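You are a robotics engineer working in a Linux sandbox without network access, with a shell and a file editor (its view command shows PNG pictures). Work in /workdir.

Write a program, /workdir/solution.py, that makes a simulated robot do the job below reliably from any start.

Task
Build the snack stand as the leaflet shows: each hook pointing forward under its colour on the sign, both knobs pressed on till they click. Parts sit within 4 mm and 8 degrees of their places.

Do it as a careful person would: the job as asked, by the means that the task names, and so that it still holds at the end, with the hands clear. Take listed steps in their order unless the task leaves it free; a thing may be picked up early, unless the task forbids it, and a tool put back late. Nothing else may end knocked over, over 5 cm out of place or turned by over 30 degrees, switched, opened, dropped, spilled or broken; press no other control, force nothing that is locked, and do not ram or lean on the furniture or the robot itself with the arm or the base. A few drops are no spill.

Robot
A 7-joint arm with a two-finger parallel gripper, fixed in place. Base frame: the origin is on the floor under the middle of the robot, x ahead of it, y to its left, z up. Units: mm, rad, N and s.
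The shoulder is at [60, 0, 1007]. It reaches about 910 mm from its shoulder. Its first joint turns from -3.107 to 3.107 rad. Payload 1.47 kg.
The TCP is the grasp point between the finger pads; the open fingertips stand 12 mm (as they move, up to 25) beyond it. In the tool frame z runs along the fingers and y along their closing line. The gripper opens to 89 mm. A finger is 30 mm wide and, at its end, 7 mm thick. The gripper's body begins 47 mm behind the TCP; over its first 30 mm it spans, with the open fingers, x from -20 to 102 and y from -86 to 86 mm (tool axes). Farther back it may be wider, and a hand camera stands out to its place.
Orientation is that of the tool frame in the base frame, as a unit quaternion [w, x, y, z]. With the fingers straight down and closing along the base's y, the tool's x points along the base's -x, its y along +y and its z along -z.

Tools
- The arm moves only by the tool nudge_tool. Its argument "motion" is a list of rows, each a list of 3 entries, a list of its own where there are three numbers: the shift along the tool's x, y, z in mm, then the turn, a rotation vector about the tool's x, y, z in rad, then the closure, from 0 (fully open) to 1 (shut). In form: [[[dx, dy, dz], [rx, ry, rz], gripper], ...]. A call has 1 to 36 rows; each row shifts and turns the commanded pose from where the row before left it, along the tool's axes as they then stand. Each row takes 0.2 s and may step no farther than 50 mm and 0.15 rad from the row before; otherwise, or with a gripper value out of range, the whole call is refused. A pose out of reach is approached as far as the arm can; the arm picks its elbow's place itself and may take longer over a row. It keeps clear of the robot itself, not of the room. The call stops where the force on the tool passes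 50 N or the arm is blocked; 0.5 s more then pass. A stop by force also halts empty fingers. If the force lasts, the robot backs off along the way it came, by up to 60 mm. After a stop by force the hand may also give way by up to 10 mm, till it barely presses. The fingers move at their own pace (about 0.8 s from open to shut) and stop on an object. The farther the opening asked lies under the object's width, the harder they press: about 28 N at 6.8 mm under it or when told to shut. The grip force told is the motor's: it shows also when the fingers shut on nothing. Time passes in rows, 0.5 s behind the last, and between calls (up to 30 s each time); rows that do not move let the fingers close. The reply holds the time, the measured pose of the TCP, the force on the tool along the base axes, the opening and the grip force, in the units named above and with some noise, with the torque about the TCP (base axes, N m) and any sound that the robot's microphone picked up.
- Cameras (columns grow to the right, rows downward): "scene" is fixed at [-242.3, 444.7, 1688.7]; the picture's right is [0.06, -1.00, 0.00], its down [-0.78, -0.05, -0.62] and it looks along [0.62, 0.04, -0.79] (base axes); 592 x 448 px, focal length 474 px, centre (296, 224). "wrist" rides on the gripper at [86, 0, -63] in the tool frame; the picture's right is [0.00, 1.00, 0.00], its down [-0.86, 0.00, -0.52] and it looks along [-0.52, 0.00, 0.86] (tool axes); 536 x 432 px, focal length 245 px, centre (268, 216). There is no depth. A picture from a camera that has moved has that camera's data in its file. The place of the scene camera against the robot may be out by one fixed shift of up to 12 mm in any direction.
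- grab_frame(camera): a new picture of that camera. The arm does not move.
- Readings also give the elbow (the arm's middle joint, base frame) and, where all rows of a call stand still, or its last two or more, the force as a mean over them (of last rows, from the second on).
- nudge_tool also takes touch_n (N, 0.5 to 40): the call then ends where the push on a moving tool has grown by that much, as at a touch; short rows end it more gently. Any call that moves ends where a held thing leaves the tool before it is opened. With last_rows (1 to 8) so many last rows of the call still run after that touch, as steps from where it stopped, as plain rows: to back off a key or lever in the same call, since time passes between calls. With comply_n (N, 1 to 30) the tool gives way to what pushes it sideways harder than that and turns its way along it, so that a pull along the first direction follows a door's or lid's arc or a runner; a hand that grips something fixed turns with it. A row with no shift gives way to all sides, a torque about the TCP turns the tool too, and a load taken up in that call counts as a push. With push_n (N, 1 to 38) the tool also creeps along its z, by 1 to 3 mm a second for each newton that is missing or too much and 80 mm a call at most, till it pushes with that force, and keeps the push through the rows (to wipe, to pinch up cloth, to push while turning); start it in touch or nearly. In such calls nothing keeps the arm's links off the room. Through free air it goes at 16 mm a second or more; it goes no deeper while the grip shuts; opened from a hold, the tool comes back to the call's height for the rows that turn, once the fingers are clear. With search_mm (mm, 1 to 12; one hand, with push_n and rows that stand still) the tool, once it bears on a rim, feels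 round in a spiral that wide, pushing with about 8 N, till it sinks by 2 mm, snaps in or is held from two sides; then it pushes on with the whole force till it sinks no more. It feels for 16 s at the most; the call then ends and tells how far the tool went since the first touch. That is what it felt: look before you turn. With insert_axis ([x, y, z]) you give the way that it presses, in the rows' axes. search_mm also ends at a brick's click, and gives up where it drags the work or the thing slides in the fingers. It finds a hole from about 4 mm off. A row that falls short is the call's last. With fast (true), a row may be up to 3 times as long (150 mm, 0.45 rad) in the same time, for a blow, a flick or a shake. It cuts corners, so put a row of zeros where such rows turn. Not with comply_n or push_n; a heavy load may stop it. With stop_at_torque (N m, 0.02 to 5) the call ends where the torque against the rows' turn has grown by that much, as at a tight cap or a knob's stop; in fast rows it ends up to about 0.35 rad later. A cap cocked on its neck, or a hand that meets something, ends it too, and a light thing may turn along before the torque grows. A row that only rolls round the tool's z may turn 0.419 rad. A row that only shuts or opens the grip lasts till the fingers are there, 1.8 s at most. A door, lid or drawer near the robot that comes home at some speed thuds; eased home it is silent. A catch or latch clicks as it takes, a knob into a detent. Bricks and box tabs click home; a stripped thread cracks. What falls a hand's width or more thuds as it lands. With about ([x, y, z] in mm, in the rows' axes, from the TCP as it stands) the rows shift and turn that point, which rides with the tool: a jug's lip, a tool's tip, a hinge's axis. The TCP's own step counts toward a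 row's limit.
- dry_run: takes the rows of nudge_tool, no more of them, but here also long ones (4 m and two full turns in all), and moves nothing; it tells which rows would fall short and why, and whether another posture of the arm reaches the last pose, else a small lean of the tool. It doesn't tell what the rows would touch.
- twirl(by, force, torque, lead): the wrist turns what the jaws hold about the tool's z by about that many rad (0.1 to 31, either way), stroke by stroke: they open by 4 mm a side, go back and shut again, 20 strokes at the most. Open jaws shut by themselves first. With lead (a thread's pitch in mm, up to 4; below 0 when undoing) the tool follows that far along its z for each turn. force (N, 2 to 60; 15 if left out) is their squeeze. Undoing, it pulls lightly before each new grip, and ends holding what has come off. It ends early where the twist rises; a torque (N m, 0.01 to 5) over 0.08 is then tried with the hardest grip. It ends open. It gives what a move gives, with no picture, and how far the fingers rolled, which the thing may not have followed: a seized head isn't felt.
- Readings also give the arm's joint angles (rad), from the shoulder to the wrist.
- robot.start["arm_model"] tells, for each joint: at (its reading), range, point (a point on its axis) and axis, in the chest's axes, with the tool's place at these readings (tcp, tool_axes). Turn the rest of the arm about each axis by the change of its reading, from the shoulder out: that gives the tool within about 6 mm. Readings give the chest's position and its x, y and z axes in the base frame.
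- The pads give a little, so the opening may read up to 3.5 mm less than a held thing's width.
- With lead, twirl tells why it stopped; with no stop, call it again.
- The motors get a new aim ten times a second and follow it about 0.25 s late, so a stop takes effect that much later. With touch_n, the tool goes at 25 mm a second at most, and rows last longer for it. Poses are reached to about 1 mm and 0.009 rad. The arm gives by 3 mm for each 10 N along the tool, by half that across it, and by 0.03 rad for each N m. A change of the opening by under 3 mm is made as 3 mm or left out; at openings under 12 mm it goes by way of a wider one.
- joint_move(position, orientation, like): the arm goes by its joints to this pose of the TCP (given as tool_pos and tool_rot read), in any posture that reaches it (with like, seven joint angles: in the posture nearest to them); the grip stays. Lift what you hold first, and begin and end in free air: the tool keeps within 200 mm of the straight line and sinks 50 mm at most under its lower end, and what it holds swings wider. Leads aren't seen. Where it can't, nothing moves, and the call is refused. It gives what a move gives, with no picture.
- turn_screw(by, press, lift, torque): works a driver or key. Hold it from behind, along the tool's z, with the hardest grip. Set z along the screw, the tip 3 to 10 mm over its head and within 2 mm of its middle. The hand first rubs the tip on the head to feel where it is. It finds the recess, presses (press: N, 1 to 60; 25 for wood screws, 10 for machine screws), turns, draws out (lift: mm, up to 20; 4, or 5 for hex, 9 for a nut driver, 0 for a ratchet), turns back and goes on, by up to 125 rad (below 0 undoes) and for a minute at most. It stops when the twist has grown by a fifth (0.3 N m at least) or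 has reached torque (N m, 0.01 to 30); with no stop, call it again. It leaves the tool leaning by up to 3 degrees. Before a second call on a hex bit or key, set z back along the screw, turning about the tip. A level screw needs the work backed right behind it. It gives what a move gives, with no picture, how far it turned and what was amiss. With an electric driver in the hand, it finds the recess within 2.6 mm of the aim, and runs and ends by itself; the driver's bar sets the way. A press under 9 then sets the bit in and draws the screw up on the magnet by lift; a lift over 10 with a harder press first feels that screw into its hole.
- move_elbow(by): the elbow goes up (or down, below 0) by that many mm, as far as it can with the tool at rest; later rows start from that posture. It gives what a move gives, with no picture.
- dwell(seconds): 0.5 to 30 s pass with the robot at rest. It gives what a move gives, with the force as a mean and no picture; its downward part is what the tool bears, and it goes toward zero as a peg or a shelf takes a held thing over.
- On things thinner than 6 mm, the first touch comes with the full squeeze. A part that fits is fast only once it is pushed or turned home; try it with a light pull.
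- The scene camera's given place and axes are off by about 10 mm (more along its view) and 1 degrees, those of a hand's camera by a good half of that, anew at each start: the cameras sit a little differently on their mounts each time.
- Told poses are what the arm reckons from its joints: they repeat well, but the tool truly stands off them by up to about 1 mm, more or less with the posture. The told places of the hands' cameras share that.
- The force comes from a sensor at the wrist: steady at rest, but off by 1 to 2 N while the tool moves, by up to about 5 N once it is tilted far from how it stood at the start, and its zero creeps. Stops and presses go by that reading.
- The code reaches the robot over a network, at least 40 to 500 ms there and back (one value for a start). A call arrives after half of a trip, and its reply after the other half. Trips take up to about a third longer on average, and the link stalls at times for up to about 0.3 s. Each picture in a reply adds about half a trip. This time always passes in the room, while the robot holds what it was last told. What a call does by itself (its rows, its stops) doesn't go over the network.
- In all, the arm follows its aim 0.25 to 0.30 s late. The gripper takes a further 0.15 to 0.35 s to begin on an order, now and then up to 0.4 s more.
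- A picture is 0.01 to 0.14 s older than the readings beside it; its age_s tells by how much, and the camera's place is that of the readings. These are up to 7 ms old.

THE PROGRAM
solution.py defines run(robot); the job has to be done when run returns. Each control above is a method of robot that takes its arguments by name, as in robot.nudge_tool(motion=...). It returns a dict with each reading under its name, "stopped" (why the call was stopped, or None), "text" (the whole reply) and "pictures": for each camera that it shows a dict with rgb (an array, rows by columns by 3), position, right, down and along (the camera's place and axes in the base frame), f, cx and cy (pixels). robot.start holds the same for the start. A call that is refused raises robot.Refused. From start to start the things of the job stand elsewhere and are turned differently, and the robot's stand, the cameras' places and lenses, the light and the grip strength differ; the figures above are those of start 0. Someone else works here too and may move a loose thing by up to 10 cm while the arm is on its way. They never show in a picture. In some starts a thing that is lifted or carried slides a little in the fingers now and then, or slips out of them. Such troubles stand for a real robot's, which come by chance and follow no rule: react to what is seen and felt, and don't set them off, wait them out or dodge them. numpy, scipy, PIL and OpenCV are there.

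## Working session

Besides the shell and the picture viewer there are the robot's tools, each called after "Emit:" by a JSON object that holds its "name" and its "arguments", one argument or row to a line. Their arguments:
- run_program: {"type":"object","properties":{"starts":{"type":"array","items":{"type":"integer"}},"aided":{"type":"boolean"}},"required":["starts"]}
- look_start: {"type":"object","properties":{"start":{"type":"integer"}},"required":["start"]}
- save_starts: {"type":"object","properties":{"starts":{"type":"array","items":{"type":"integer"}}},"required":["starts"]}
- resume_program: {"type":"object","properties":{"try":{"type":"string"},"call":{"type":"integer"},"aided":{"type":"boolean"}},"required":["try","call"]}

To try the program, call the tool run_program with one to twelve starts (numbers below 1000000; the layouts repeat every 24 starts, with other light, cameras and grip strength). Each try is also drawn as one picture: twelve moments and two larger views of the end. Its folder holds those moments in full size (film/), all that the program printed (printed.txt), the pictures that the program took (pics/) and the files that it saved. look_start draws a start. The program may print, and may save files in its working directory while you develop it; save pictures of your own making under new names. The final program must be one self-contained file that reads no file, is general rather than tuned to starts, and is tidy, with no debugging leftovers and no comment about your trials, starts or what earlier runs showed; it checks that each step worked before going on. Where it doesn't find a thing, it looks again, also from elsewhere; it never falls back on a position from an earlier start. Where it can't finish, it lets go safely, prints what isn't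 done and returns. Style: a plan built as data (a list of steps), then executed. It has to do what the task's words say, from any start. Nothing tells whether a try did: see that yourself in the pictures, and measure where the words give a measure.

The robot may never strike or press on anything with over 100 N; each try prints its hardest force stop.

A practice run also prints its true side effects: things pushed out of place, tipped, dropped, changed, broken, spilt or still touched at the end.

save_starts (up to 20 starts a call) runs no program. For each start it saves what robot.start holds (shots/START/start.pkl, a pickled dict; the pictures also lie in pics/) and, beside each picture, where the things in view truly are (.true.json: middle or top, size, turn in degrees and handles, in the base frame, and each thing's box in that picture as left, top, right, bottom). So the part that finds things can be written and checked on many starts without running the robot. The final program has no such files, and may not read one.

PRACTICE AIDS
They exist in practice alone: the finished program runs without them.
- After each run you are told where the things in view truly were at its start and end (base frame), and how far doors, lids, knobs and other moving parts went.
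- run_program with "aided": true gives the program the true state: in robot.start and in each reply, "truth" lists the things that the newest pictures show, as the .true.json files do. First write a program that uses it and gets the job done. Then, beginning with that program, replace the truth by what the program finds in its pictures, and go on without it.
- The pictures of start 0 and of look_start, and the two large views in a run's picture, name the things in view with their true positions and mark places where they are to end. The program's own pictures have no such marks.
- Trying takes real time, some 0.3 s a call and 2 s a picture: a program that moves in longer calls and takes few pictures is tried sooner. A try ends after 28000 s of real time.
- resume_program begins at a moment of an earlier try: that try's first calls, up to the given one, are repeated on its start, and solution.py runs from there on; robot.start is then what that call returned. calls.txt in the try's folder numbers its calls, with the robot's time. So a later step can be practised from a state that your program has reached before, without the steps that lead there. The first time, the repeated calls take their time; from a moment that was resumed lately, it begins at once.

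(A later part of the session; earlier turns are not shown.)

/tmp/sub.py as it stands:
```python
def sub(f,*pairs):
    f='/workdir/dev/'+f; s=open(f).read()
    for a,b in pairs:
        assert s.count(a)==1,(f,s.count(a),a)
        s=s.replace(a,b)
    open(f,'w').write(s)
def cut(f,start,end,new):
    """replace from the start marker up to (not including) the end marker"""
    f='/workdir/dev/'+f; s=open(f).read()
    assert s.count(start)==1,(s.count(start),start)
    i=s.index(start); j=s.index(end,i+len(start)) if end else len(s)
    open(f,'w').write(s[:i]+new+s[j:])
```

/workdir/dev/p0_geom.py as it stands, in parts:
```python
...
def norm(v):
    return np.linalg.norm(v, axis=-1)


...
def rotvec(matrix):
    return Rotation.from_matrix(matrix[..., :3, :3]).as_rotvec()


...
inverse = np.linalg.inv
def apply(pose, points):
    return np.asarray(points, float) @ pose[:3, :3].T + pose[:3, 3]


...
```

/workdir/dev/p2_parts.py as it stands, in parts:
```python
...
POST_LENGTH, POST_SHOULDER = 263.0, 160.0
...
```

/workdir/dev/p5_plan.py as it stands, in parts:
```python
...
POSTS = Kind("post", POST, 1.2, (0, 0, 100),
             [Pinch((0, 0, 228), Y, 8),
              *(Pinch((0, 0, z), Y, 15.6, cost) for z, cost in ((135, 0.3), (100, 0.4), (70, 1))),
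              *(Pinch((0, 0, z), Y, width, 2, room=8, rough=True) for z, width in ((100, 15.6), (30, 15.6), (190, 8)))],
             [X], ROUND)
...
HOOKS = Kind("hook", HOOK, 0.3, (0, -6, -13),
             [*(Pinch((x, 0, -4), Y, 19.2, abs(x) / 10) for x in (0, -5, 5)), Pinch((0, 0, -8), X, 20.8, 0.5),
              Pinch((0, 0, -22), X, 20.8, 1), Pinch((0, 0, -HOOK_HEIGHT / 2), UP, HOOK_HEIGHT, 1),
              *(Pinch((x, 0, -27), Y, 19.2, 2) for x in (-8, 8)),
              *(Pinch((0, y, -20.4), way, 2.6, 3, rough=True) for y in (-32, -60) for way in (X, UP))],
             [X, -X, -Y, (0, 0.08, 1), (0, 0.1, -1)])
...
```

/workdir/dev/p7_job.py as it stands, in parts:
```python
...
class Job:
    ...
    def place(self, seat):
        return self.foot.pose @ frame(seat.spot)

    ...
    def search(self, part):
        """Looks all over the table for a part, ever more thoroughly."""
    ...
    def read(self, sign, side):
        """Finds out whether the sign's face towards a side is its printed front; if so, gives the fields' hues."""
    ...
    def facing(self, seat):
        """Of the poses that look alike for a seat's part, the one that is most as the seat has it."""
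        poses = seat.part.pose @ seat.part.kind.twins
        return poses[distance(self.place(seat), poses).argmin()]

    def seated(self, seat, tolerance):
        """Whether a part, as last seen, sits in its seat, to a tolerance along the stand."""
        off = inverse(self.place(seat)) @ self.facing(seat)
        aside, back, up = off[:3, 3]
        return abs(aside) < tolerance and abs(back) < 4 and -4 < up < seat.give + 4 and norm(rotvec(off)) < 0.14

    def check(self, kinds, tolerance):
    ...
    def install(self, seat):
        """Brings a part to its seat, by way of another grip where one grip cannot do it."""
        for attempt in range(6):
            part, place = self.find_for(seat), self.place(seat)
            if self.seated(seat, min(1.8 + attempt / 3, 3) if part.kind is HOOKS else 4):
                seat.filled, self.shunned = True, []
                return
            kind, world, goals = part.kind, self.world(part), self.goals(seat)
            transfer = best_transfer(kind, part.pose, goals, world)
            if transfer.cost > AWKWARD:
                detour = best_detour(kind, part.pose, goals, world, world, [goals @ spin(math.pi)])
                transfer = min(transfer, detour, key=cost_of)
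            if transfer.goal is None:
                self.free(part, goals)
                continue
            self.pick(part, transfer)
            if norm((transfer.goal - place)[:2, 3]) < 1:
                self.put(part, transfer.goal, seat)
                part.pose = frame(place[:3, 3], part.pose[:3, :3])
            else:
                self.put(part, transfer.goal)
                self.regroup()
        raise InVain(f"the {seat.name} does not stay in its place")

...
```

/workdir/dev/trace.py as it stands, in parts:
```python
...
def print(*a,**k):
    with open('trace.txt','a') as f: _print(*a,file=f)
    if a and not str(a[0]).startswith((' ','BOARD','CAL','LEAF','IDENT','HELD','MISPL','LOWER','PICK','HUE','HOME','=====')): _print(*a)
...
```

```bash
cd /workdir/dev && cat > t_post.py <<'E'
import sys,re,glob,numpy as np
for run in sys.argv[1:]:
    for d in sorted(glob.glob(f'../runs/{run}_start*')):
        try: L=open(d+'/trace.txt').read().splitlines()
        except OSError: continue
        step='';out=[];last={};mis=[];low={}
        for l in L:
            if l.startswith('====='): step=l.split(' call')[0][6:]
            if l.startswith('IDENT post') and 'post' in step:
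                m=re.search(r'True (\[.*?\]) (\[.*?\])',l)
                if m: last[step]=(eval(m[1]),eval(m[2]))
            if l.startswith('MISPLACED') and 'rail' in step: mis.append(l[10:])
            if l.startswith('LOWERED'): low.setdefault(step,[]).append(float(l.split()[2]))
        from scipy.spatial.transform import Rotation as R
        tips=[]
        for k,(p,r) in last.items():
            t=np.array(p)+R.from_rotvec(np.array(r)/1000).apply([0,0,263]); tips.append([round(abs(t[0])-125,1),round(t[1]-100,1)])
        print(d[8:],np.array(tips).tolist(),mis[:1],{k[8:]:v for k,v in low.items() if 'post' in k or 'rail' in k or 'sign' in k})
E
python3 t_post.py 038 039 040 041 | cut -c1-230
```

```text
038_start66 [[0.1, -0.2], [-0.3, 0.3]] ['[[-0.3, -0.2], [-0.3, 0.3]]'] {'left post': [1.3], 'right post': [1.1], 'rail': [0.0], 'sign': [0.6]}
038_start67 [[-0.5, 0.2], [0.0, 0.0]] ['[[0.3, 0.2], [0.3, -0.5]]'] {'left post': [0.2], 'right post': [0.9], 'rail': [1.8], 'sign': [13.3]}
038_start68 [[-0.5, -0.1], [0.2, 0.4]] ['[[0.5, 0.2], [0.5, 0.4]]'] {'left post': [0.2], 'right post': [1.8], 'rail': [0.7], 'sign': [0.4]}
038_start69 [[0.4, -0.9], [-0.6, -1.0]] ['[[-0.3, -1.0], [-0.3, -1.1]]'] {'left post': [1.5], 'right post': [1.9], 'rail': [0.8], 'sign': [0.2]}
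038_start70 [[-0.4, -0.2], [-0.4, -0.4]] ['[[0.0, -0.4], [0.0, -0.7]]'] {'left post': [-1.0], 'right post': [0.7], 'rail': [-3.7, -0.5], 'sign': [0.4]}
038_start71 [[0.3, 0.0], [0.0, -1.1]] ['[[-0.1, -0.1], [-0.1, -0.7]]'] {'left post': [0.7], 'right post': [1.1], 'rail': [-0.8], 'sign': [9.8]}
038_start72 [[0.1, -1.1], [-0.7, -0.9]] ['[[-0.0, -0.6], [-0.0, -0.8]]'] {'left post': [-0.3], 'right post': [0.4], 'rail': [1.7], 'sign': [0.8]}
038_start73 [[-0.1, -0.3], [-0.1, -0.7]] ['[[-0.1, -0.1], [-0.1, -0.6]]'] {'left post': [-0.7], 'right post': [-1.0], 'rail': [-0.2], 'sign': [-0.4]}
039_start74 [[0.2, -0.7], [0.7, -0.6]] ['[[-0.0, -0.8], [-0.0, -0.9]]'] {'left post': [0.6], 'right post': [3.6], 'rail': [1.1], 'sign': [0.0]}
039_start75 [[0.4, 0.2], [-0.3, -0.4]] ['[[-0.4, 0.1], [-0.4, -0.7]]'] {'left post': [1.5], 'right post': [1.3], 'rail': [2.8, 0.0], 'sign': [1.4]}
039_start76 [[0.2, -0.1], [196.1, 12.6]] [] {'left post': [2.0]}
039_start77 [] [] {}
039_start78 [] [] {}
039_start79 [[0.3, -0.3], [-0.4, -0.3]] ['[[-0.3, -0.4], [-0.3, -0.3]]'] {'left post': [4.6], 'right post': [5.1], 'rail': [0.5], 'sign': [0.8]}
039_start80 [[0.3, -0.4], [-0.4, -1.2]] ['[[-0.4, -0.6], [-0.4, -1.2]]'] {'left post': [0.5], 'right post': [-0.4], 'rail': [0.5], 'sign': [-1.2]}
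039_start81 [[0.3, -0.2], [-0.6, -0.8]] ['[[-0.5, -0.1], [-0.5, -0.8]]'] {'left post': [0.5], 'right post': [1.3], 'rail': [-0.8], 'sign': [-0.1]}
039_start82 [[-0.5, 0.4], [-0.3, 0.1]] ['[[0.1, 0.3], [0.1, 0.1]]'] {'left post': [1.1], 'right post': [-0.3], 'rail': [-0.2], 'sign': [-0.3]}
039_start83 [[0.8, 0.1], [-0.3, 0.5]] ['[[-0.5, -0.1], [-0.5, 0.4]]'] {'left post': [1.5], 'right post': [2.7], 'rail': [-0.4], 'sign': [0.3]}
039_start84 [[0.9, 0.4], [-0.3, 0.4]] ['[[-0.6, 0.4], [-0.6, 0.3]]'] {'left post': [1.2], 'right post': [1.0], 'rail': [-0.4], 'sign': [0.7]}
039_start85 [[0.6, -0.4], [-0.4, -0.4]] ['[[-0.3, 0.3], [-0.3, -0.4]]'] {'left post': [2.1], 'right post': [0.3], 'rail': [2.3], 'sign': [-0.8]}
040_start76 [[-0.0, 0.0], [-0.3, -0.4]] ['[[-0.1, -0.4], [-0.1, -0.8]]'] {'left post': [-1.1], 'right post': [0.7], 'rail': [-0.2], 'sign': [0.7]}
040_start77 [[0.2, -0.2], [-0.4, 0.1]] ['[[-0.3, -0.1], [-0.3, 0.1]]'] {'left post': [-0.5], 'right post': [2.4], 'rail': [1.4], 'sign': [0.4]}
040_start78 [[0.5, -0.2], [-0.7, -0.8]] ['[[-0.4, -0.2], [-0.4, -0.8]]'] {'left post': [3.3], 'right post': [1.6], 'rail': [0.0], 'sign': [0.5]}
040_start86 [[-0.4, -1.0], [-0.0, -0.6]] ['[[0.2, -1.1], [0.2, 0.1]]'] {'left post': [1.9], 'right post': [0.7, 0.1], 'rail': [-0.3], 'sign': [-0.3]}
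040_start87 [[-0.7, -0.5], [-0.4, -0.2]] ['[[0.2, -0.9], [0.2, -0.2]]'] {'left post': [0.6], 'right post': [1.1], 'rail': [0.1], 'sign': [-1.2]}
040_start88 [[0.8, -0.1], [-0.4, 0.3]] ['[[-0.5, 0.6], [-0.5, 0.2]]'] {'left post': [-0.0], 'right post': [0.8], 'rail': [1.0], 'sign': [0.4]}
040_start89 [[0.3, -0.1], [-0.1, 0.3]] ['[[-0.2, 0.0], [-0.2, 0.3]]'] {'left post': [-1.3], 'right post': [1.5], 'rail': [0.3], 'sign': [0.3]}
040_start90 [[-1.2, -0.6], [-0.1, -0.8]] ['[[0.4, -0.6], [0.4, -0.9]]'] {'left post': [2.3], 'right post': [0.7], 'rail': [-0.0], 'sign': [0.2]}
041_start91 [[-0.5, -0.0], [0.4, -0.9]] ['[[0.4, -0.1], [0.4, -0.7]]'] {'left post': [28.3, -0.7], 'right post': [-0.1], 'rail': [0.0], 'sign': [1.3]}
041_start92 [[1.0, -0.6], [-0.3, 0.5]] ['[[-0.5, -1.0], [-0.5, 0.5]]'] {'left post': [0.9], 'right post': [1.0], 'rail': [1.6], 'sign': [0.4]}
041_start93 [[-0.6, 0.3], [-0.3, -0.2]] ['[[0.1, 0.5], [0.1, -0.7]]'] {'left post': [2.0], 'right post': [0.5], 'rail': [-1.0], 'sign': [0.2]}
041_start94 [[0.3, -0.7], [-0.3, -0.5]] ['[[-0.5, -0.7], [-0.5, -0.7]]'] {'left post': [1.1], 'right post': [1.1], 'rail': [0.0, 0.5], 'sign': [0.3]}
041_start95 [[0.3, -0.5], [-0.4, -0.7]] ['[[-0.3, -1.0], [-0.3, -0.6]]'] {'left post': [0.0], 'right post': [1.0], 'rail': [-0.0], 'sign': [1.6]}
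041_start96 [[-0.1, -0.1], [2.4, -5.6]] ['[[1.4, 0.2], [1.4, -5.0]]'] {'left post': [1.6], 'right post': [1.7], 'rail': [88.2, 88.4, 84.1, 84.5, 84.5, 99.7, 100.5, -1.0, 88.7, 88.5, 85.6, 86.4, 79.9, 74.2, 85.7, 1.7, 104.2, 0.0], 
041_start97 [[-0.2, -2.9], [-0.3, -0.3]] ['[[-0.1, -3.6], [-0.2, -0.3]]'] {'left post': [2.2], 'right post': [1.6], 'rail': [1.7], 'sign': [0.6]}
041_start98 [[0.3, -0.3], [-0.0, -0.0]] ['[[0.0, -0.1], [0.0, -0.1]]'] {'left post': [0.9], 'right post': [0.9], 'rail': [-0.8], 'sign': [0.9]}
```

```bash
cd /workdir/dev && mkdir -p ../bak/c14 && cp p*.py ../bak/c14/ && cat mkresume.py && cat p5_plan.py
```

```text
"""mkresume.py RUN CALL [extra.py]: a dev build that goes on from the last saved state at or before CALL"""
import sys,glob,pickle,base64,subprocess,re
run,call=sys.argv[1],int(sys.argv[2])
fs=[f for f in glob.glob(f'/workdir/runs/{run}/s[0-9]*.pkl') if int(re.search(r'/s(\d+)_',f).group(1))<=call]
import os
f=max(fs,key=lambda f:(int(re.search(r'/s(\d+)_',f).group(1)),os.path.getmtime(f))); s=pickle.load(open(f,'rb')); print(f,s.get('step'))
code=f'''
import base64 as _b
_S=_pk.loads(_b.b64decode({base64.b64encode(pickle.dumps(s))!r}))
def _restore(robot):
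    seats=make_seats(); job=Job(robot,seats); s=_S
    job.board=Body(BOARD,s['board']); job.foot=Body(FOOT,s.get('foot',s['board'])); job.leaflet=Body(LEAFLET,s['leaflet']); job.arm.mount.pose=s['mount']; job.arm.lens=s['lens']
    job.arm.closure=s.get('closure',0.0); job.look()
    for k,(seat,(n,p,h)) in enumerate(zip(seats,s['parts'])):
        seat.part.pose,seat.part.held=p,h; seat.part.views=[job.camera] if s['views'][k] else []
        if 'filled' in s: seat.filled,seat.hue=s['filled'][k],s['hues'][k]
    return job,seats
def _go(robot):
    job,seats=_restore(robot); plan=make_plan(seats); names=[p.what for p in plan]
    undone=execute(job,plan[names.index(_S['step']):])
    print("not done:",[u.what for u in undone])
def _run(robot): _go(robot)
'''
open('/tmp/resume.py','w').write(code)
subprocess.run(['/workdir/dev/build.sh','/tmp/resume.py',*sys.argv[3:]])


# ---------------------------------------------------------------- the arm's reach

SHOULDER = np.array([60.0, 0.0, 1007.0])
UPPER_ARM, FOREARM, FOREARM_KINK, WRIST_OFFSET, HAND_LENGTH = 297.6, 351.1, 0.2225, 76.0, 246.8
FOREARM_HULL = Shape([Turned((0, 0, 0), [(-260, 72), (50, 72)])]).hull


def forearm_of(tools):
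    """The forearm's frames with the elbow up: at the wrist, z along the forearm, x its upper side."""
    z = tools[..., :3, 2]
    hub = tools[..., :3, 3] - HAND_LENGTH * z - SHOULDER
    wrist = hub
    for _ in range(4):
        span, out = norm(wrist), unit(wrist * [1, 1, 0])
        cos = (span ** 2 + FOREARM ** 2 - UPPER_ARM ** 2) / (2 * span * FOREARM)
        pitch = (np.arcsin(wrist[..., 2] / span) - np.arccos(np.clip(cos, -1, 1)) - FOREARM_KINK)[..., None]
        along, top = np.cos(pitch) * out + np.sin(pitch) * UP, np.cos(pitch) * UP - np.sin(pitch) * out
        way = np.where(dot(z, top) > 0, -1, 1)[..., None]
        wrist = hub - WRIST_OFFSET * unit(way * (along - dot(along, z)[..., None] * z) + 0.02 * top)
    frames = np.array(tools)
    frames[..., :3, :] = np.stack([top, np.cross(along, top), along, wrist + SHOULDER], -1)
    return frames


def strain(tools):
    """How awkward poses of the tool are for the arm: 0 is easy, inf is out of the question."""
    forearm = forearm_of(tools)
    wrist = forearm[..., :3, 3] - SHOULDER
    span = norm(wrist)
    berth = norm(np.maximum(wrist, [-np.inf, -np.inf, 0])) + 0.3 * np.minimum(wrist[..., 2], 0)
    up, aside, along = np.moveaxis((tools[..., None, :3, 2] @ forearm[..., :3, :3])[..., 0, :], -1, 0)
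    twist = np.arctan2(np.abs(aside), np.abs(up) + 0.1)
    bend = np.copysign(np.arccos(np.clip(along, -1, 1)), -up)
    roll = np.arccos(np.clip(dot((tools - forearm)[..., :3, 3], tools[..., :3, 0]) / WRIST_OFFSET, -1, 1))
    raised = np.where(twist < 1, -bend, 0)
    cost = sum(np.maximum(excess, 0) ** 2 for excess in (
        (span - 590) / 50, (300 - berth) / 130, twist / 1.2, (0.5 - np.abs(bend)) / 0.7, (raised - 0.8) / 0.7,
        (roll - 1.5) / 1.4))
    return np.where((span < 644) & (berth > 150) & (raised < 1.55) & (roll < 3), cost, np.inf)


def tilt_of(tools):
    return np.arccos(np.clip(-tools[..., 2, 2], -1, 1))


class World:
    """What the arm has to keep clear of, and poses of the tool that did not work out.

    The ground counts as a little lower: fingers may come close to it.
    """

    def __init__(self, board, foot, bodies, shunned=()):
        self.board, self.into_foot, self.shunned = board, inverse(foot) @ board, shunned
        self.things = sum((body.hull for body in bodies), FIXTURES.hull.at(board) + SOCKETS.hull.at(foot))
        slabs = Shape([SLAB, TABLE]).hull.at(board) + Shape([PLATE]).hull.at(foot)
        self.hull = self.things + slabs.at(frame(-2 * UP))

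    def ground(self, points):
        """The height of the table, the board or the foot's plate at points of the board's frame."""
        return np.where(PLATE.covers(apply(self.into_foot, points)), PLATE_THICKNESS,
                        np.where(SLAB.covers(points), 0, -BOARD_THICKNESS))

    def room(self, hull, tools, far=20.0):
        """The gap that a hull in the tool frame and the forearm keep, at each of the poses."""
        return np.minimum(hull.gaps(tools, self.hull, far), FOREARM_HULL.gaps(forearm_of(tools), self.hull, far))

    def heights(self, poses, points):
        """How high points that are carried to each of the poses stand over the ground."""
        poses = inverse(self.board) @ poses
        local = points @ poses[..., :3, :3].swapaxes(-1, -2) + poses[..., None, :3, 3]
        return local[..., 2] - self.ground(local)

    def grounded(self, shape, pose):
        """The pose straight above or below a given one in which a shape touches the ground."""
        return shifted(pose, -self.heights(pose, shape.corners).min() * UP)

    def dropped(self, shape, pose):
        """The pose straight below a given one in which a shape first meets something."""
        poses = np.linspace(pose, self.grounded(shape, pose), 150)
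        return poses[np.argmax(np.r_[shape.hull.gaps(poses[:-1], self.things) < 0, True])]

    def propped(self, shape, pose):
        """A pose on the ground if it has room; else the lowest ones in which the shape leans on what is there."""
        if shape.hull.gaps(pose, self.things)[0] > -3:
            return [pose]
        found, level = [], pose[:3, :3].T[np.argsort(np.abs(pose[2, :3]))[:2]]
        for hinge in (*level, *-level):
            poses = np.array([self.grounded(shape, turned_about(pose, shape.middle, angle * hinge))
                              for angle in np.geomspace(0.04, 1, 16)])
            found += list(poses[shape.hull.gaps(poses, self.things) > -1.5][:1])
        return sorted(found, key=lambda pose: apply(pose, shape.middle)[2])[:2]

    def allows(self, shape, pose):
        """Whether a shape at a pose neither lies deep in the ground nor tips over the table's front edge."""
        depth = apply(inverse(self.board) @ pose, shape.middle)[1]
        return self.heights(pose, shape.corners).min() > -8 and depth > TABLE_FRONT

    def bears(self, shape, pose):
        """Whether a shape at a pose roughly touches something."""
        return min(self.heights(pose, shape.corners).min(), shape.hull.gaps(pose, self.things)[0]) < 6

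    def clear_height(self, shape, pose, room=4.0):
        """How far a part has to rise from a pose to be clear of all else."""
        heights = np.arange(0.0, 160, 2)
        gaps = shape.hull.gaps(np.array([shifted(pose, h * UP) for h in heights]), self.hull)
        return heights[np.argmax(np.r_[gaps[:-1], room] >= room)]

    def lift(self, shape, pose):
        """How far to lift a part; from a low place, so far that it stays clear if it slides in the fingers."""
        clear = self.clear_height(shape, pose)
        return clear + STANDOFF + SAG * (clear < 60)


# ---------------------------------------------------------------- grips

APPROACH, STANDOFF, SAG, AWKWARD = 45, 10, 35, 7.0
LEAST_ROOM, FAIR_ROOM, AMPLE_ROOM = 1.0, 3.0, 12.0
PAD_SPOTS = [((aside, 0, depth), cost + abs(aside) / 25) for aside in (0, -7, 7)
             for depth, cost in ((17, 0), (12, 0.1), (9, 0.3), (6, 0.9))] + [((-11, 0, 4), 1.6), ((11, 0, 4), 1.6)]


@dataclass(eq=False)
class Pinch:
    """A spot of a part that the pads may close on; the camera had best see one of the landmarks then.

    Room is how much wider the fingers open. In a rough pinch the part may turn as they close.
    """
    point: tuple
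    across: np.ndarray
    width: float
    cost: float = 0.0
    landmarks: tuple = ()
    angles: int = 24
    room: float = 12
    rough: bool = False

    def holds(self, opening):
        return self.width * (0.5 if self.rough else 1) - 3.6 < opening < self.width + 2

    def hull(self, wider=0, back=0):
        return hand_hull(self.width, self.width + self.room + wider, back)

    def grips(self, shape):
        """Poses of the tool in the part's frame, and their costs."""
        hub = frame(self.point, turn(swing(Y, self.across)))
        ways = np.array([hub @ spin(flip) @ spin(angle, Y) for flip in around(2)
                         for angle in around(self.angles)])
        spots = np.array([frame(spot - finger_reach(self.width) * UP) for spot, _ in PAD_SPOTS])
        grips = (ways[:, None] @ spots).reshape(-1, 4, 4)
        costs = self.cost + np.tile([cost for _, cost in PAD_SPOTS], len(ways))
        if self.landmarks:
            sights = np.array([apply(inverse(grip), self.landmarks) for grip in grips]) - LENS
            angles = np.arctan2(-sights[..., 0], sights[..., 2])
            costs += 2 * ~((angles > -0.08) & (angles < 0.68)).any(1)
        clear = hand_hull(self.width + 6, self.width + self.room, APPROACH, False).gaps(grips, shape.hull) > 2
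        return grips[clear], costs[clear]


@dataclass(eq=False)
class Kind:
    """A kind of part. Ups point up as it lies; twins are the turns that leave it the same."""
    name: str
    shape: Shape
    weight: float
    balance: tuple
    pinches: list
    ups: list
    twins: np.ndarray = field(default_factory=lambda: frame()[None])

    @cached_property
    def grips(self):
        return [(pinch, *pinch.grips(self.shape)) for pinch in self.pinches]

    @cached_property
    def rests(self):
        """How it may lie on a level at height 0, with its middle over the origin."""
        return [self.shape.resting(turn(swing(unit(up), UP))) for up in self.ups]

    def laid_down(self, pose, world):
        """The pose next to a given one in which it lies on the ground."""
        ups = np.vstack([unit(self.ups) @ twin[:3, :3].T for twin in pose @ self.twins])
        return world.grounded(self.shape, turned_about(pose, self.shape.middle, swing(ups[ups[:, 2].argmax()], UP)))

    def ways_to_lie(self, pose, world):
        """Many poses on the ground that have its middle over the same spot as a given one."""
        spot = frame(apply(pose, self.shape.middle))
        return [world.grounded(self.shape, spot @ spin(yaw) @ rest) for rest in self.rests for yaw in around(12)]


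ROUND = np.array([spin(angle) for angle in around(48)])
END_FOR_END = np.array([spin(a) @ over for a in around(2)
                        for over in (frame(), frame(RAIL_HEIGHT * UP) @ spin(math.pi, X))])


def bar_pinches(*sections):
    """Pinches along a bar with a sleeve at each end, for each (height, way across, width, cost)."""
    return [Pinch((x, 0, z), across, width, cost + abs(abs(x) - 45) / 60, tuple((end, 0, z) for end in SIDES))
            for x in (-45, 45, 0, -70, 70, -98, 98) for z, across, width, cost in sections]


def skew_pinches(point, thickness, height, skews, cost, **rest):
    """Rough pinches over the corners of an upright oblong; a skew is the slope of the way across it."""
    ways = [unit((0, side * skew, 1)) for skew in skews for side in (1, -1)]
    return [Pinch(point, way, abs(way) @ (0, thickness, height), cost, rough=True, **rest) for way in ways]


POSTS = Kind("post", POST, 1.2, (0, 0, 100),
             [Pinch((0, 0, 228), Y, 8),
              *(Pinch((0, 0, z), Y, 15.6, cost) for z, cost in ((135, 0.3), (100, 0.4), (70, 1))),
              *(Pinch((0, 0, z), Y, width, 2, room=8, rough=True) for z, width in ((100, 15.6), (30, 15.6), (190, 8)))],
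             [X], ROUND)
RAILS = Kind("rail", RAIL, 1.5, (0, 0, 11),
             [*bar_pinches((6, Y, 8.4, 0), (16, Y, 8.4, 0), (11, UP, RAIL_HEIGHT, 0.5)),
              *(pinch for x in (-45, 45) for pinch in skew_pinches((x, 0, 11), 8.4, RAIL_HEIGHT, (0.4, 1.3), 3))],
             [UP, Y], END_FOR_END)
HOOKS = Kind("hook", HOOK, 0.3, (0, -6, -13),
             [*(Pinch((x, 0, -4), Y, 19.2, abs(x) / 10) for x in (0, -5, 5)), Pinch((0, 0, -8), X, 20.8, 0.5),
              Pinch((0, 0, -22), X, 20.8, 1), Pinch((0, 0, -HOOK_HEIGHT / 2), UP, HOOK_HEIGHT, 1),
              *(Pinch((x, 0, -27), Y, 19.2, 2) for x in (-8, 8)),
              *(Pinch((0, y, -20.4), way, 2.6, 3, rough=True) for y in (-32, -60) for way in (X, UP))],
             [X, -X, -Y, (0, 0.08, 1), (0, 0.1, -1)])
SIGNS = Kind("sign", SIGN, 0.7, (0, 0, 42),
             [*bar_pinches((50, Y, 4.8, 0), (35, Y, 4.8, 0.2), (44, UP, 52, 0.5)),
              *(pinch for x in (-45, 45) for pinch in skew_pinches((x, 0, 44), 4.8, 52, [0.25], 3))],
             [UP, -Y, Y])
KNOBS = Kind("knob", KNOB, 0.1, (0, 0, 17),
             [*(Pinch((0, 0, 18.5), Y, 22.6, cost, angles=48, room=room) for cost, room in ((0, 12), (1.5, 7))),
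              Pinch((0, 0, 14.5), UP, KNOB_LENGTH, 2, room=7, rough=True),
              *skew_pinches((0, 0, 14.5), 22, KNOB_LENGTH, [3], 2, room=7),
              *skew_pinches((0, 0, 14.5), 22, KNOB_LENGTH, (0.5, 1.2), 3, room=7)],
             [X, UP, -UP, (1, 0, -1)], ROUND)


def handling(kind, pinch, grips, places, world, rise):
    """The tool's poses and their costs, for each grip on the part at each place and up from there."""
    tools = places @ grips[:, None]
    lever = places[:, :3, :3] @ np.subtract(kind.balance, pinch.point)
    torque = kind.weight * dot(np.cross(lever, UP), tools[..., :3, 1])
    spread = (pinch.width + pinch.room) / 2 + 7
    tips = np.array([(x, y, finger_reach(pinch.width)) for x in (-15, 15) for y in (-spread, spread)])
    left = (tilt_of(tools) < 1.7) & (world.heights(tools, tips).min(-1) > 0.5)
    costs = np.where(left, 0.4 * tilt_of(tools) ** 2 + (torque / 95) ** 4, np.inf)
    costs[left] += np.max([strain(at) for at in (tools[left], tools[left] @ frame(-APPROACH * UP),
                                                 shifted(tools[left], rise * UP))], 0)
    for tool in world.shunned:
        costs[left] += 5 * np.exp(-(distance(tool, tools[left], 400) / 200) ** 2)
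    costs[costs > np.sort(costs, 1)[:, :16 if pinch.rough else 8].max(1, keepdims=True)] = np.inf
    gaps = np.full(costs.shape, np.inf)
    for height in np.linspace(0, rise, 2 + int(rise / 40)):
        left = np.isfinite(costs) & (gaps > LEAST_ROOM)
        hand = pinch.hull(back=APPROACH * (height == 0))
        gaps[left] = np.minimum(gaps[left], world.room(hand, shifted(tools[left], height * UP), AMPLE_ROOM))
    costs += (1 - np.minimum(gaps / AMPLE_ROOM, 1)) ** 2 + AWKWARD * (gaps < FAIR_ROOM)
    return tools, np.where(gaps > LEAST_ROOM, costs, np.inf)


@dataclass
class Transfer:
    """A way to take a part from where it is to a goal."""
    cost: float = np.inf
    pinch: Pinch = None
    grip: np.ndarray = None
    take: np.ndarray = None
    goal: np.ndarray = None


def cost_of(transfer):
    return transfer.cost


def best_transfers(kind, pose, targets, world, rough=False):
    """For each target, which is a set of goals, the best transfer to one of them; lower goals are better."""
    lift = world.lift(kind.shape, pose)
    rises = [world.clear_height(kind.shape, goals[0]) + STANDOFF for goals in targets]
    best = [Transfer() for _ in targets]
    for pinch, grips, costs in kind.grips:
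        if (rough or not pinch.rough) and any(costs.min(initial=np.inf) < transfer.cost for transfer in best):
            takes, taking = handling(kind, pinch, grips, pose @ kind.twins, world, lift)
            for k, goals in enumerate(targets):
                rows = np.nonzero(costs + taking.min(1) < best[k].cost)[0]
                putting = handling(kind, pinch, grips[rows], goals, world, rises[k])[1]
                for row, put in zip(rows, putting + (goals - goals[0])[:, 2, 3] / 8):
                    cost, take = costs[row] + taking[row].min() + put.min(), takes[row, taking[row].argmin()]
                    best[k] = min(best[k], Transfer(cost, pinch, grips[row], take, goals[put.argmin()]), key=cost_of)
    return best


def best_transfer(kind, pose, goals, world):
    return best_transfers(kind, pose, [goals], world)[0]


def halts(kind, rest, world):
    """Free places on the board where a part may be put down in a rest pose."""
    spots = itertools.product((-80, -105, -55, -130), (0, 100, -100, -300, 300))
    poses = np.array([frame((x, y, 3)) @ spin(yaw) @ rest for y, x in spots for yaw in around(8)])
    flat = np.array([(world.ground(apply(pose, kind.shape.corners)) == 0).all() for pose in poses])
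    poses = world.board @ poses[flat]
    gaps = kind.shape.hull.gaps(poses, world.things, 45)
    return poses[np.argsort(-gaps, kind="stable")[:min(8, (gaps > 15).sum())]]


def best_detour(kind, pose, goals, world, later, extra=()):
    """A transfer to the halt from which the goals are easiest to reach in a later world; its cost is of both.

    Where no halt leads to the goals, it is one at which the part stands most nearly upright.
    """
    rests = [*kind.rests, kind.shape.resting((inverse(world.board) @ pose)[:3, :3])]
    targets = [place[None] for rest in rests for place in halts(kind, rest, world)]
    firsts = best_transfers(kind, pose, targets, world, rough=True) + best_transfers(kind, pose, extra, world)
    best = Transfer()
    for first in sorted(firsts, key=cost_of):
        if first.cost + 1 < best.cost:
            halt = first.goal
            if world.heights(halt, kind.shape.corners).min() < 10:
                halt = kind.laid_down(halt, world)
            first.cost += 1 + min(best_transfer(kind, halt, goals, later).cost, 40 - 10 * halt[2, 2])
            best = min(best, first, key=cost_of)
    return best


def pressing_pose(point, world):
    """The easiest pose, or None, in which the flat side of the shut fingers lies on a point."""
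    tools = np.array([frame(point, tool_axes(bearing, math.pi / 2 - 0.03)) @ frame((15, 0, -11))
                      for bearing in around(36)])
    costs = np.maximum(strain(tools), strain(shifted(tools, 15 * UP)))
    costs[world.room(hand_hull(0, 0), tools) < 10] = np.inf
    return tools[costs.argmin()] if np.isfinite(costs.min()) else None


# ---------------------------------------------------------------- routes and viewpoints

ROUTE_ROOM, OPEN_ROOM = 16.0, 50.0
STEEP, SLANTED = (0, 0.3), (0.6, 0.9)


def lean_and_roll(tool):
    """The tool's swing from straight down, and its camera's bearing against that of the arm."""
    lean = swing(-UP, tool[:3, 2])
    heading = bearing_of(tool[:3, 3] - SHOULDER)
    return np.r_[lean, heading + wrap(bearing_of(turn(-lean) @ tool[:3, 0]) - heading)]


def between(start, end, stride):
    """Poses from start to end; the roll goes the way that keeps the last joint in its range."""
    first, last = lean_and_roll(start), lean_and_roll(end)
    if abs(wrap(last[3] - first[3])) < 0.3:
        last[3] = first[3] + wrap(last[3] - first[3])
    way = end[:3, 3] - start[:3, 3]
    count = max(1, math.ceil(max(norm(way) / stride, norm(last - first) / 0.1)))
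    shares = np.arange(1, count + 1)[:, None] / count
    angles = first + shares * (last - first)
    poses = np.tile(start, (count, 1, 1))
    poses[:, :3, :3] = turn(angles[:, :3]) @ turn(angles[:, 3:] * UP) @ FINGERS_DOWN
    return shifted(poses, shares * way)


def ways_out(pose, board):
    """Ways up and towards the board's front from a pose: their lengths and their corners."""
    depth = apply(inverse(board), pose[:3, 3])[1]
    lanes = {0, *(max(depth - y, 0) for y in (-10, -100, -170))}
    for rise, ahead in itertools.product((0, 30, 70, 130, 210, 300), lanes):
        for first in {rise, min(rise, 15) if ahead else rise}:
            shifts = [0 * UP, first * UP, first * UP - ahead * board[:3, 1], rise * UP - ahead * board[:3, 1]]
            yield 1.2 * rise + ahead + (first < rise), [shifted(pose, by) for by in shifts]


def route(start, end, hull, world):
    """The corners of the shortest clear way, which may rise and go round by the front; or None."""
    ends, known = [(pose, world.room(hull, pose)[0] - 1) for pose in (start, end)], {}
    if ends[1][1] < -2:
        return None

    def room_along(a, b):
        """The least gap on a straight leg, where it is less than the ends of the route account for."""
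        key = a.tobytes() + b.tobytes()
        if key not in known:
            poses = between(a, b, 14)
            due = np.min([gap + 0.2 * np.maximum(distance(pose, poses) - 35, 0) for pose, gap in ends], 0)
            easy = (np.isfinite(strain(poses)) | (distance(start, poses) < 60)).all()
            gaps = world.room(hull, poses) if easy else -np.inf * np.ones(len(poses))
            known[key] = gaps[gaps < due].min(initial=np.inf)
        return known[key]

    ways = []
    for (there, out), (again, back) in itertools.product(ways_out(start, world.board), ways_out(end, world.board)):
        a, b = out[-1], back[-1]
        length = there + again + norm(a[:3, 3] - b[:3, 3])
        ways.append((length, out, [a, b], back[::-1]))
        ways += [(length + 60, out, [a, frame(p[:3, 3], q[:3, :3]), b], back[::-1]) for p, q in ((a, b), (b, a))]
    ways.sort(key=lambda way: way[0])
    for room, (_, out, across, back) in itertools.product((ROUTE_ROOM, ROUTE_ROOM / 2), ways):
        if all(room_along(a, b) > room for part in (out, back, across) for a, b in itertools.pairwise(part)):
            return [b for a, b in itertools.pairwise(out + across + back) if distance(a, b) > 0.01] or [end]
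    return None


def wriggle(pose, hull, world):
    """Small steps, found by chance, from a pose out into the open; only the pose itself where none are found."""
    random, paths, gap = np.random.default_rng(0), [[pose]], world.room(hull, pose, OPEN_ROOM)[0]
    for _ in range(2000 * (-1 < gap < OPEN_ROOM)):
        aim = pose @ frame(axes=turn(random.normal(0, 0.4, 3)))
        aim = shifted(aim, random.normal(100 * UP - 50 * world.board[:3, 1], 120))
        path = paths[distance(np.array([path[-1] for path in paths]), aim).argmin()]
        poses = between(path[-1], towards(path[-1], aim, 25), 6)
        gaps = world.room(hull, poses, OPEN_ROOM)
        if np.isfinite(strain(poses)).all() and (gaps > np.minimum(gap - 1 + distance(pose, poses) / 20, 6)).all():
            paths.append([*path, poses[-1]])
            if gaps[-1] >= OPEN_ROOM:
                return paths[-1]
    return [pose]


def winding_route(start, end, hull, world):
    """Like a route, but it may wriggle out of a tight spot and into one."""
    out, back = wriggle(start, hull, world), wriggle(end, hull, world)[::-1]
    middle = route(out[-1], back[0], hull, world)
    return middle and out[1:] + middle + back[1:]


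def viewpoints(camera, target, others, hull, world, earlier, side=np.zeros(3), tilts=STEEP + SLANTED):
    """Poses of the tool that show a body well, from a side, and unlike the earlier views; best first."""
    lens, heading = inverse(camera.tool) @ camera.pose, bearing_of(target.middle - SHOULDER)
    tools, costs, nearest = [], [], 140 + 0.8 * target.shape.radius
    for roll, tilt, high, far in itertools.product(np.linspace(-1.5, 1.5, 7), tilts, (0, 0.35), (1, 1.35, 1.8)):
        axes = tool_axes(heading + roll, tilt)
        spot = apply(lens, nearest * far * unit([0, -high, 1]))
        tools.append(frame(target.middle - axes @ spot, axes))
        sight = unit(axes @ (spot - lens[:3, 3]))
        novelty = min([norm(swing(target.middle - view.eye, sight)) for view in earlier], default=0.9)
        costs.append(math.log(far) - min(novelty, 0.9) + (novelty < 0.1) + 3 * dot(sight, side))
    tools = np.array(tools)
    costs = np.where(world.room(hull, tools, 30) > 22, costs + strain(tools), np.inf)
    order = [k for k in np.argsort(costs)[:40] if np.isfinite(costs[k])]
    for k in order:
        there = camera.carried_to(tools[k])
        points = apply(target.pose, target.shape.outline(apply(inverse(target.pose), there.eye), 0.03)[0])
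        costs[k] += 3 * (1 - there.shows(points, others).mean())
    return [tools[k] for k in sorted(order, key=lambda k: costs[k])]
```

```bash
cd /workdir/dev && python3 - <<'E'
exec(open('/tmp/sub.py').read())
sub('p7_job.py',
('''        """Whether a part, as last seen, sits in its seat, to a tolerance along the stand."""
        off = inverse(self.place(seat)) @ self.facing(seat)
        aside, back, up = off[:3, 3]
        return abs(aside) < tolerance and abs(back) < 4 and -4 < up < seat.give + 4 and norm(rotvec(off)) < 0.14
''','''        """Whether a part, as last seen, sits in its seat, to a tolerance along the stand and for a post's lean."""
        off = inverse(self.place(seat)) @ self.facing(seat)
        aside, back, up = off[:3, 3]
        lean = POST_LENGTH * norm(off[:2, 2]) * (seat.part.kind is POSTS)
        return (max(abs(aside), lean) < tolerance and abs(back) < 4 and -4 < up < seat.give + 4
                and norm(rotvec(off)) < 0.14)
'''),
('''            if self.seated(seat, min(1.8 + attempt / 3, 3) if part.kind is HOOKS else 4):
''','''            if self.seated(seat, {HOOKS: min(1.8 + attempt / 3, 3), POSTS: 2.5 + attempt}.get(part.kind, 4)):
'''))
E
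ls ../runs/041_start96/s1[0-2]*; python3 mkresume.py 041_start96 126; sed -n '120,128p' ../runs/041_start96/calls.txt | cut -c1-120
```

```text
../runs/041_start96/s101_ident.pkl
../runs/041_start96/s112_held.pkl
../runs/041_start96/s114_held.pkl
../runs/041_start96/s125_ident.pkl
../runs/041_start96/s127_step.pkl
/workdir/runs/041_start96/s125_ident.pkl fit the right post
120 244.3 s nudge_tool
121 246.0 s nudge_tool
122 247.7 s nudge_tool
123 247.9 s grab_frame
124 250.2 s nudge_tool
125 250.4 s grab_frame
126 252.7 s nudge_tool
127 252.9 s grab_frame
128 259.1 s nudge_tool
```

Emit:
{"name": "resume_program", "arguments": {
  "try": "041_start96",
  "call": 125,
  "aided": true
}}

```text
start 96: the program ran to its end; ended at 871 s after 323 calls; force stops 0; side effects: none; picture: runs/042_start96/film.png
truly, at the start (base frame, mm): stand post middle [633.0, 350.0, 880.0], turned -45.0 degrees; stand post middle [696.0, 287.0, 880.0], turned -45.0 degrees; packet hook middle [636.0, 155.0, 778.0], turned -45.0 degrees; packet hook middle [523.0, 268.0, 778.0], turned -45.0 degrees; packet hook middle [579.0, 212.0, 778.0], turned -45.0 degrees; hook rail middle [127.0, 655.0, 760.0], turned 147.0 degrees; snack sign middle [226.0, 686.0, 784.0], turned -45.0 degrees; end knob middle [414.0, 334.0, 760.0], turned 53.0 degrees; end knob middle [453.0, 292.0, 760.0], turned 58.0 degrees
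truly, at the end (base frame, mm): stand post middle [375.0, 594.0, 886.0], turned -16.0 degrees; stand post middle [551.0, 417.0, 886.0], turned -30.0 degrees; packet hook middle [375.0, 529.0, 932.0], turned -45.0 degrees; packet hook middle [431.0, 473.0, 932.0], turned -45.0 degrees; packet hook middle [486.0, 418.0, 932.0], turned -45.0 degrees; hook rail middle [463.0, 505.0, 926.0], turned -45.0 degrees; snack sign middle [463.0, 506.0, 972.0], turned -45.0 degrees; end knob middle [551.0, 417.0, 1022.0], turned -134.0 degrees; end knob middle [375.0, 594.0, 1022.0], turned -131.0 degrees; grey work board middle [392.0, 435.0, 761.0], turned -45.0 degrees; stand foot middle [433.0, 476.0, 768.0], turned -45.0 degrees
truly, parts that move: left curtain slides from 0 (shut) to 806 (open) mm: 644.6 at the start, 644.6 to 644.6 on the way, 644.6 at the end
not done: []
```

```bash
cd /workdir/dev && awk '/===== fit the right post/{f=1} /===== fit the left hook/{f=0} f' ../runs/042_start96/trace.txt | grep -E "IDENT|PICK|HELD|LOWER|MISPL|left the tool|=====|fit the|TOUCH" | cut -c1-220
```

```text
===== fit the right post call 3 cpu 1 rss 129
IDENT post True [125.4, 99.9, 6.2] [22, -9, 1448] [0.68, 0.51] | est-true [0.1, -0.1, -0.3] true [126.0, 97.0, 138.0] yaw -28.0 tilt 1
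PICK post cost 0.1 (0, 0, 228) spot [0.0, 0.0, 8.0] tilt 0.28 -> 0.26 goal [125.0, 100.0, 5.5] [0, 0, -1702]
HELD post off 2.0 vs grip [0.54 0.28 0.24] [-2.99 -5.18 -0.81] 0.55/39 | est-true [0.2, 0.6, 1.2] true [126.0, 50.0, 184.0] yaw -29.0 tilt 0
HELD post off 0.5 vs grip [0.56 0.26 0.16] [-2.86 -6.36 -0.81] 0.45/37 | est-true [0.2, 0.6, 0.4] true [125.0, 99.0, 185.0] yaw -29.0 tilt 0
  #27 nudge11 {'touch_n': 4} t=293.5 p=[549.3, 416.7, 991.4] F=[0.7, -0.8, -0.4] M=[0.16, 0.03, 0.06] o=8.0/27.6 q=[0.7, 0.4, 0.0, 1.6, -0.0, 0.9, 0.1] ez=1260 stopped in row 8: TOUCH
LOWERED left 1.7 of 38 [125.4, 101.1, 7.2] [5, 1, -1705]
IDENT post True [125.5, 99.6, 6.0] [2, -4, -1696] [0.68, 0.52] | est-true [0.9, 0.3, 0.5] true [124.0, 100.0, 137.0] yaw -29.0 tilt 0
===== fit the rail call 36 cpu 5 rss 158
IDENT rail True [-342.8, -32.2, 0.3] [0, 0, -2926] [0.53, 0.55] | est-true [0.6, 0.2, 0.3] true [-343.0, -32.0, 11.0] yaw 147.0 tilt 0
PICK rail cost 3.3 (-45, 0, 16) spot [-0.0, 0.0, 19.0] tilt 0.26 -> 0.26 goal [0.0, 100.0, 165.5] [0, 0, 0]
HELD rail off 2.9 vs grip [-1.23  0.32  0.35] [ 1.06 11.45  2.18] 0.54/71 | est-true [0.1, 0.1, -0.6] true [1.0, 50.0, 297.0] yaw -45.0 tilt 1
HELD rail off 0.9 vs grip [-1.17  0.6   0.29] [ 1.63  9.76 -1.06] 0.72/69 | est-true [0.2, 0.8, -0.9] true [-0.0, 100.0, 298.0] yaw -45.0 tilt 1
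MISPLACED [[-0.1, 0.4], [-0.1, -0.0]]
  #58 nudge11 {'touch_n': 4} t=360.1 p=[433.4, 535.1, 949.2] F=[0.0, 1.1, 0.9] M=[-0.04, 0.21, 0.06] o=8.0/27.7 q=[0.7, 0.7, 0.2, 1.2, 0.1, 1.3, -1.5] ez=1209 stopped in row 8: TOUCH
LOWERED left 0.0 of 110 [-0.3, 100.4, 165.4] [2, 2, 1]
IDENT rail True [0.5, 99.6, 165.6] [3, 0, 1] [0.6, 0.56] | est-true [0.1, 0.7, -0.4] true [0.0, 99.0, 177.0] yaw -45.0 tilt 0
```

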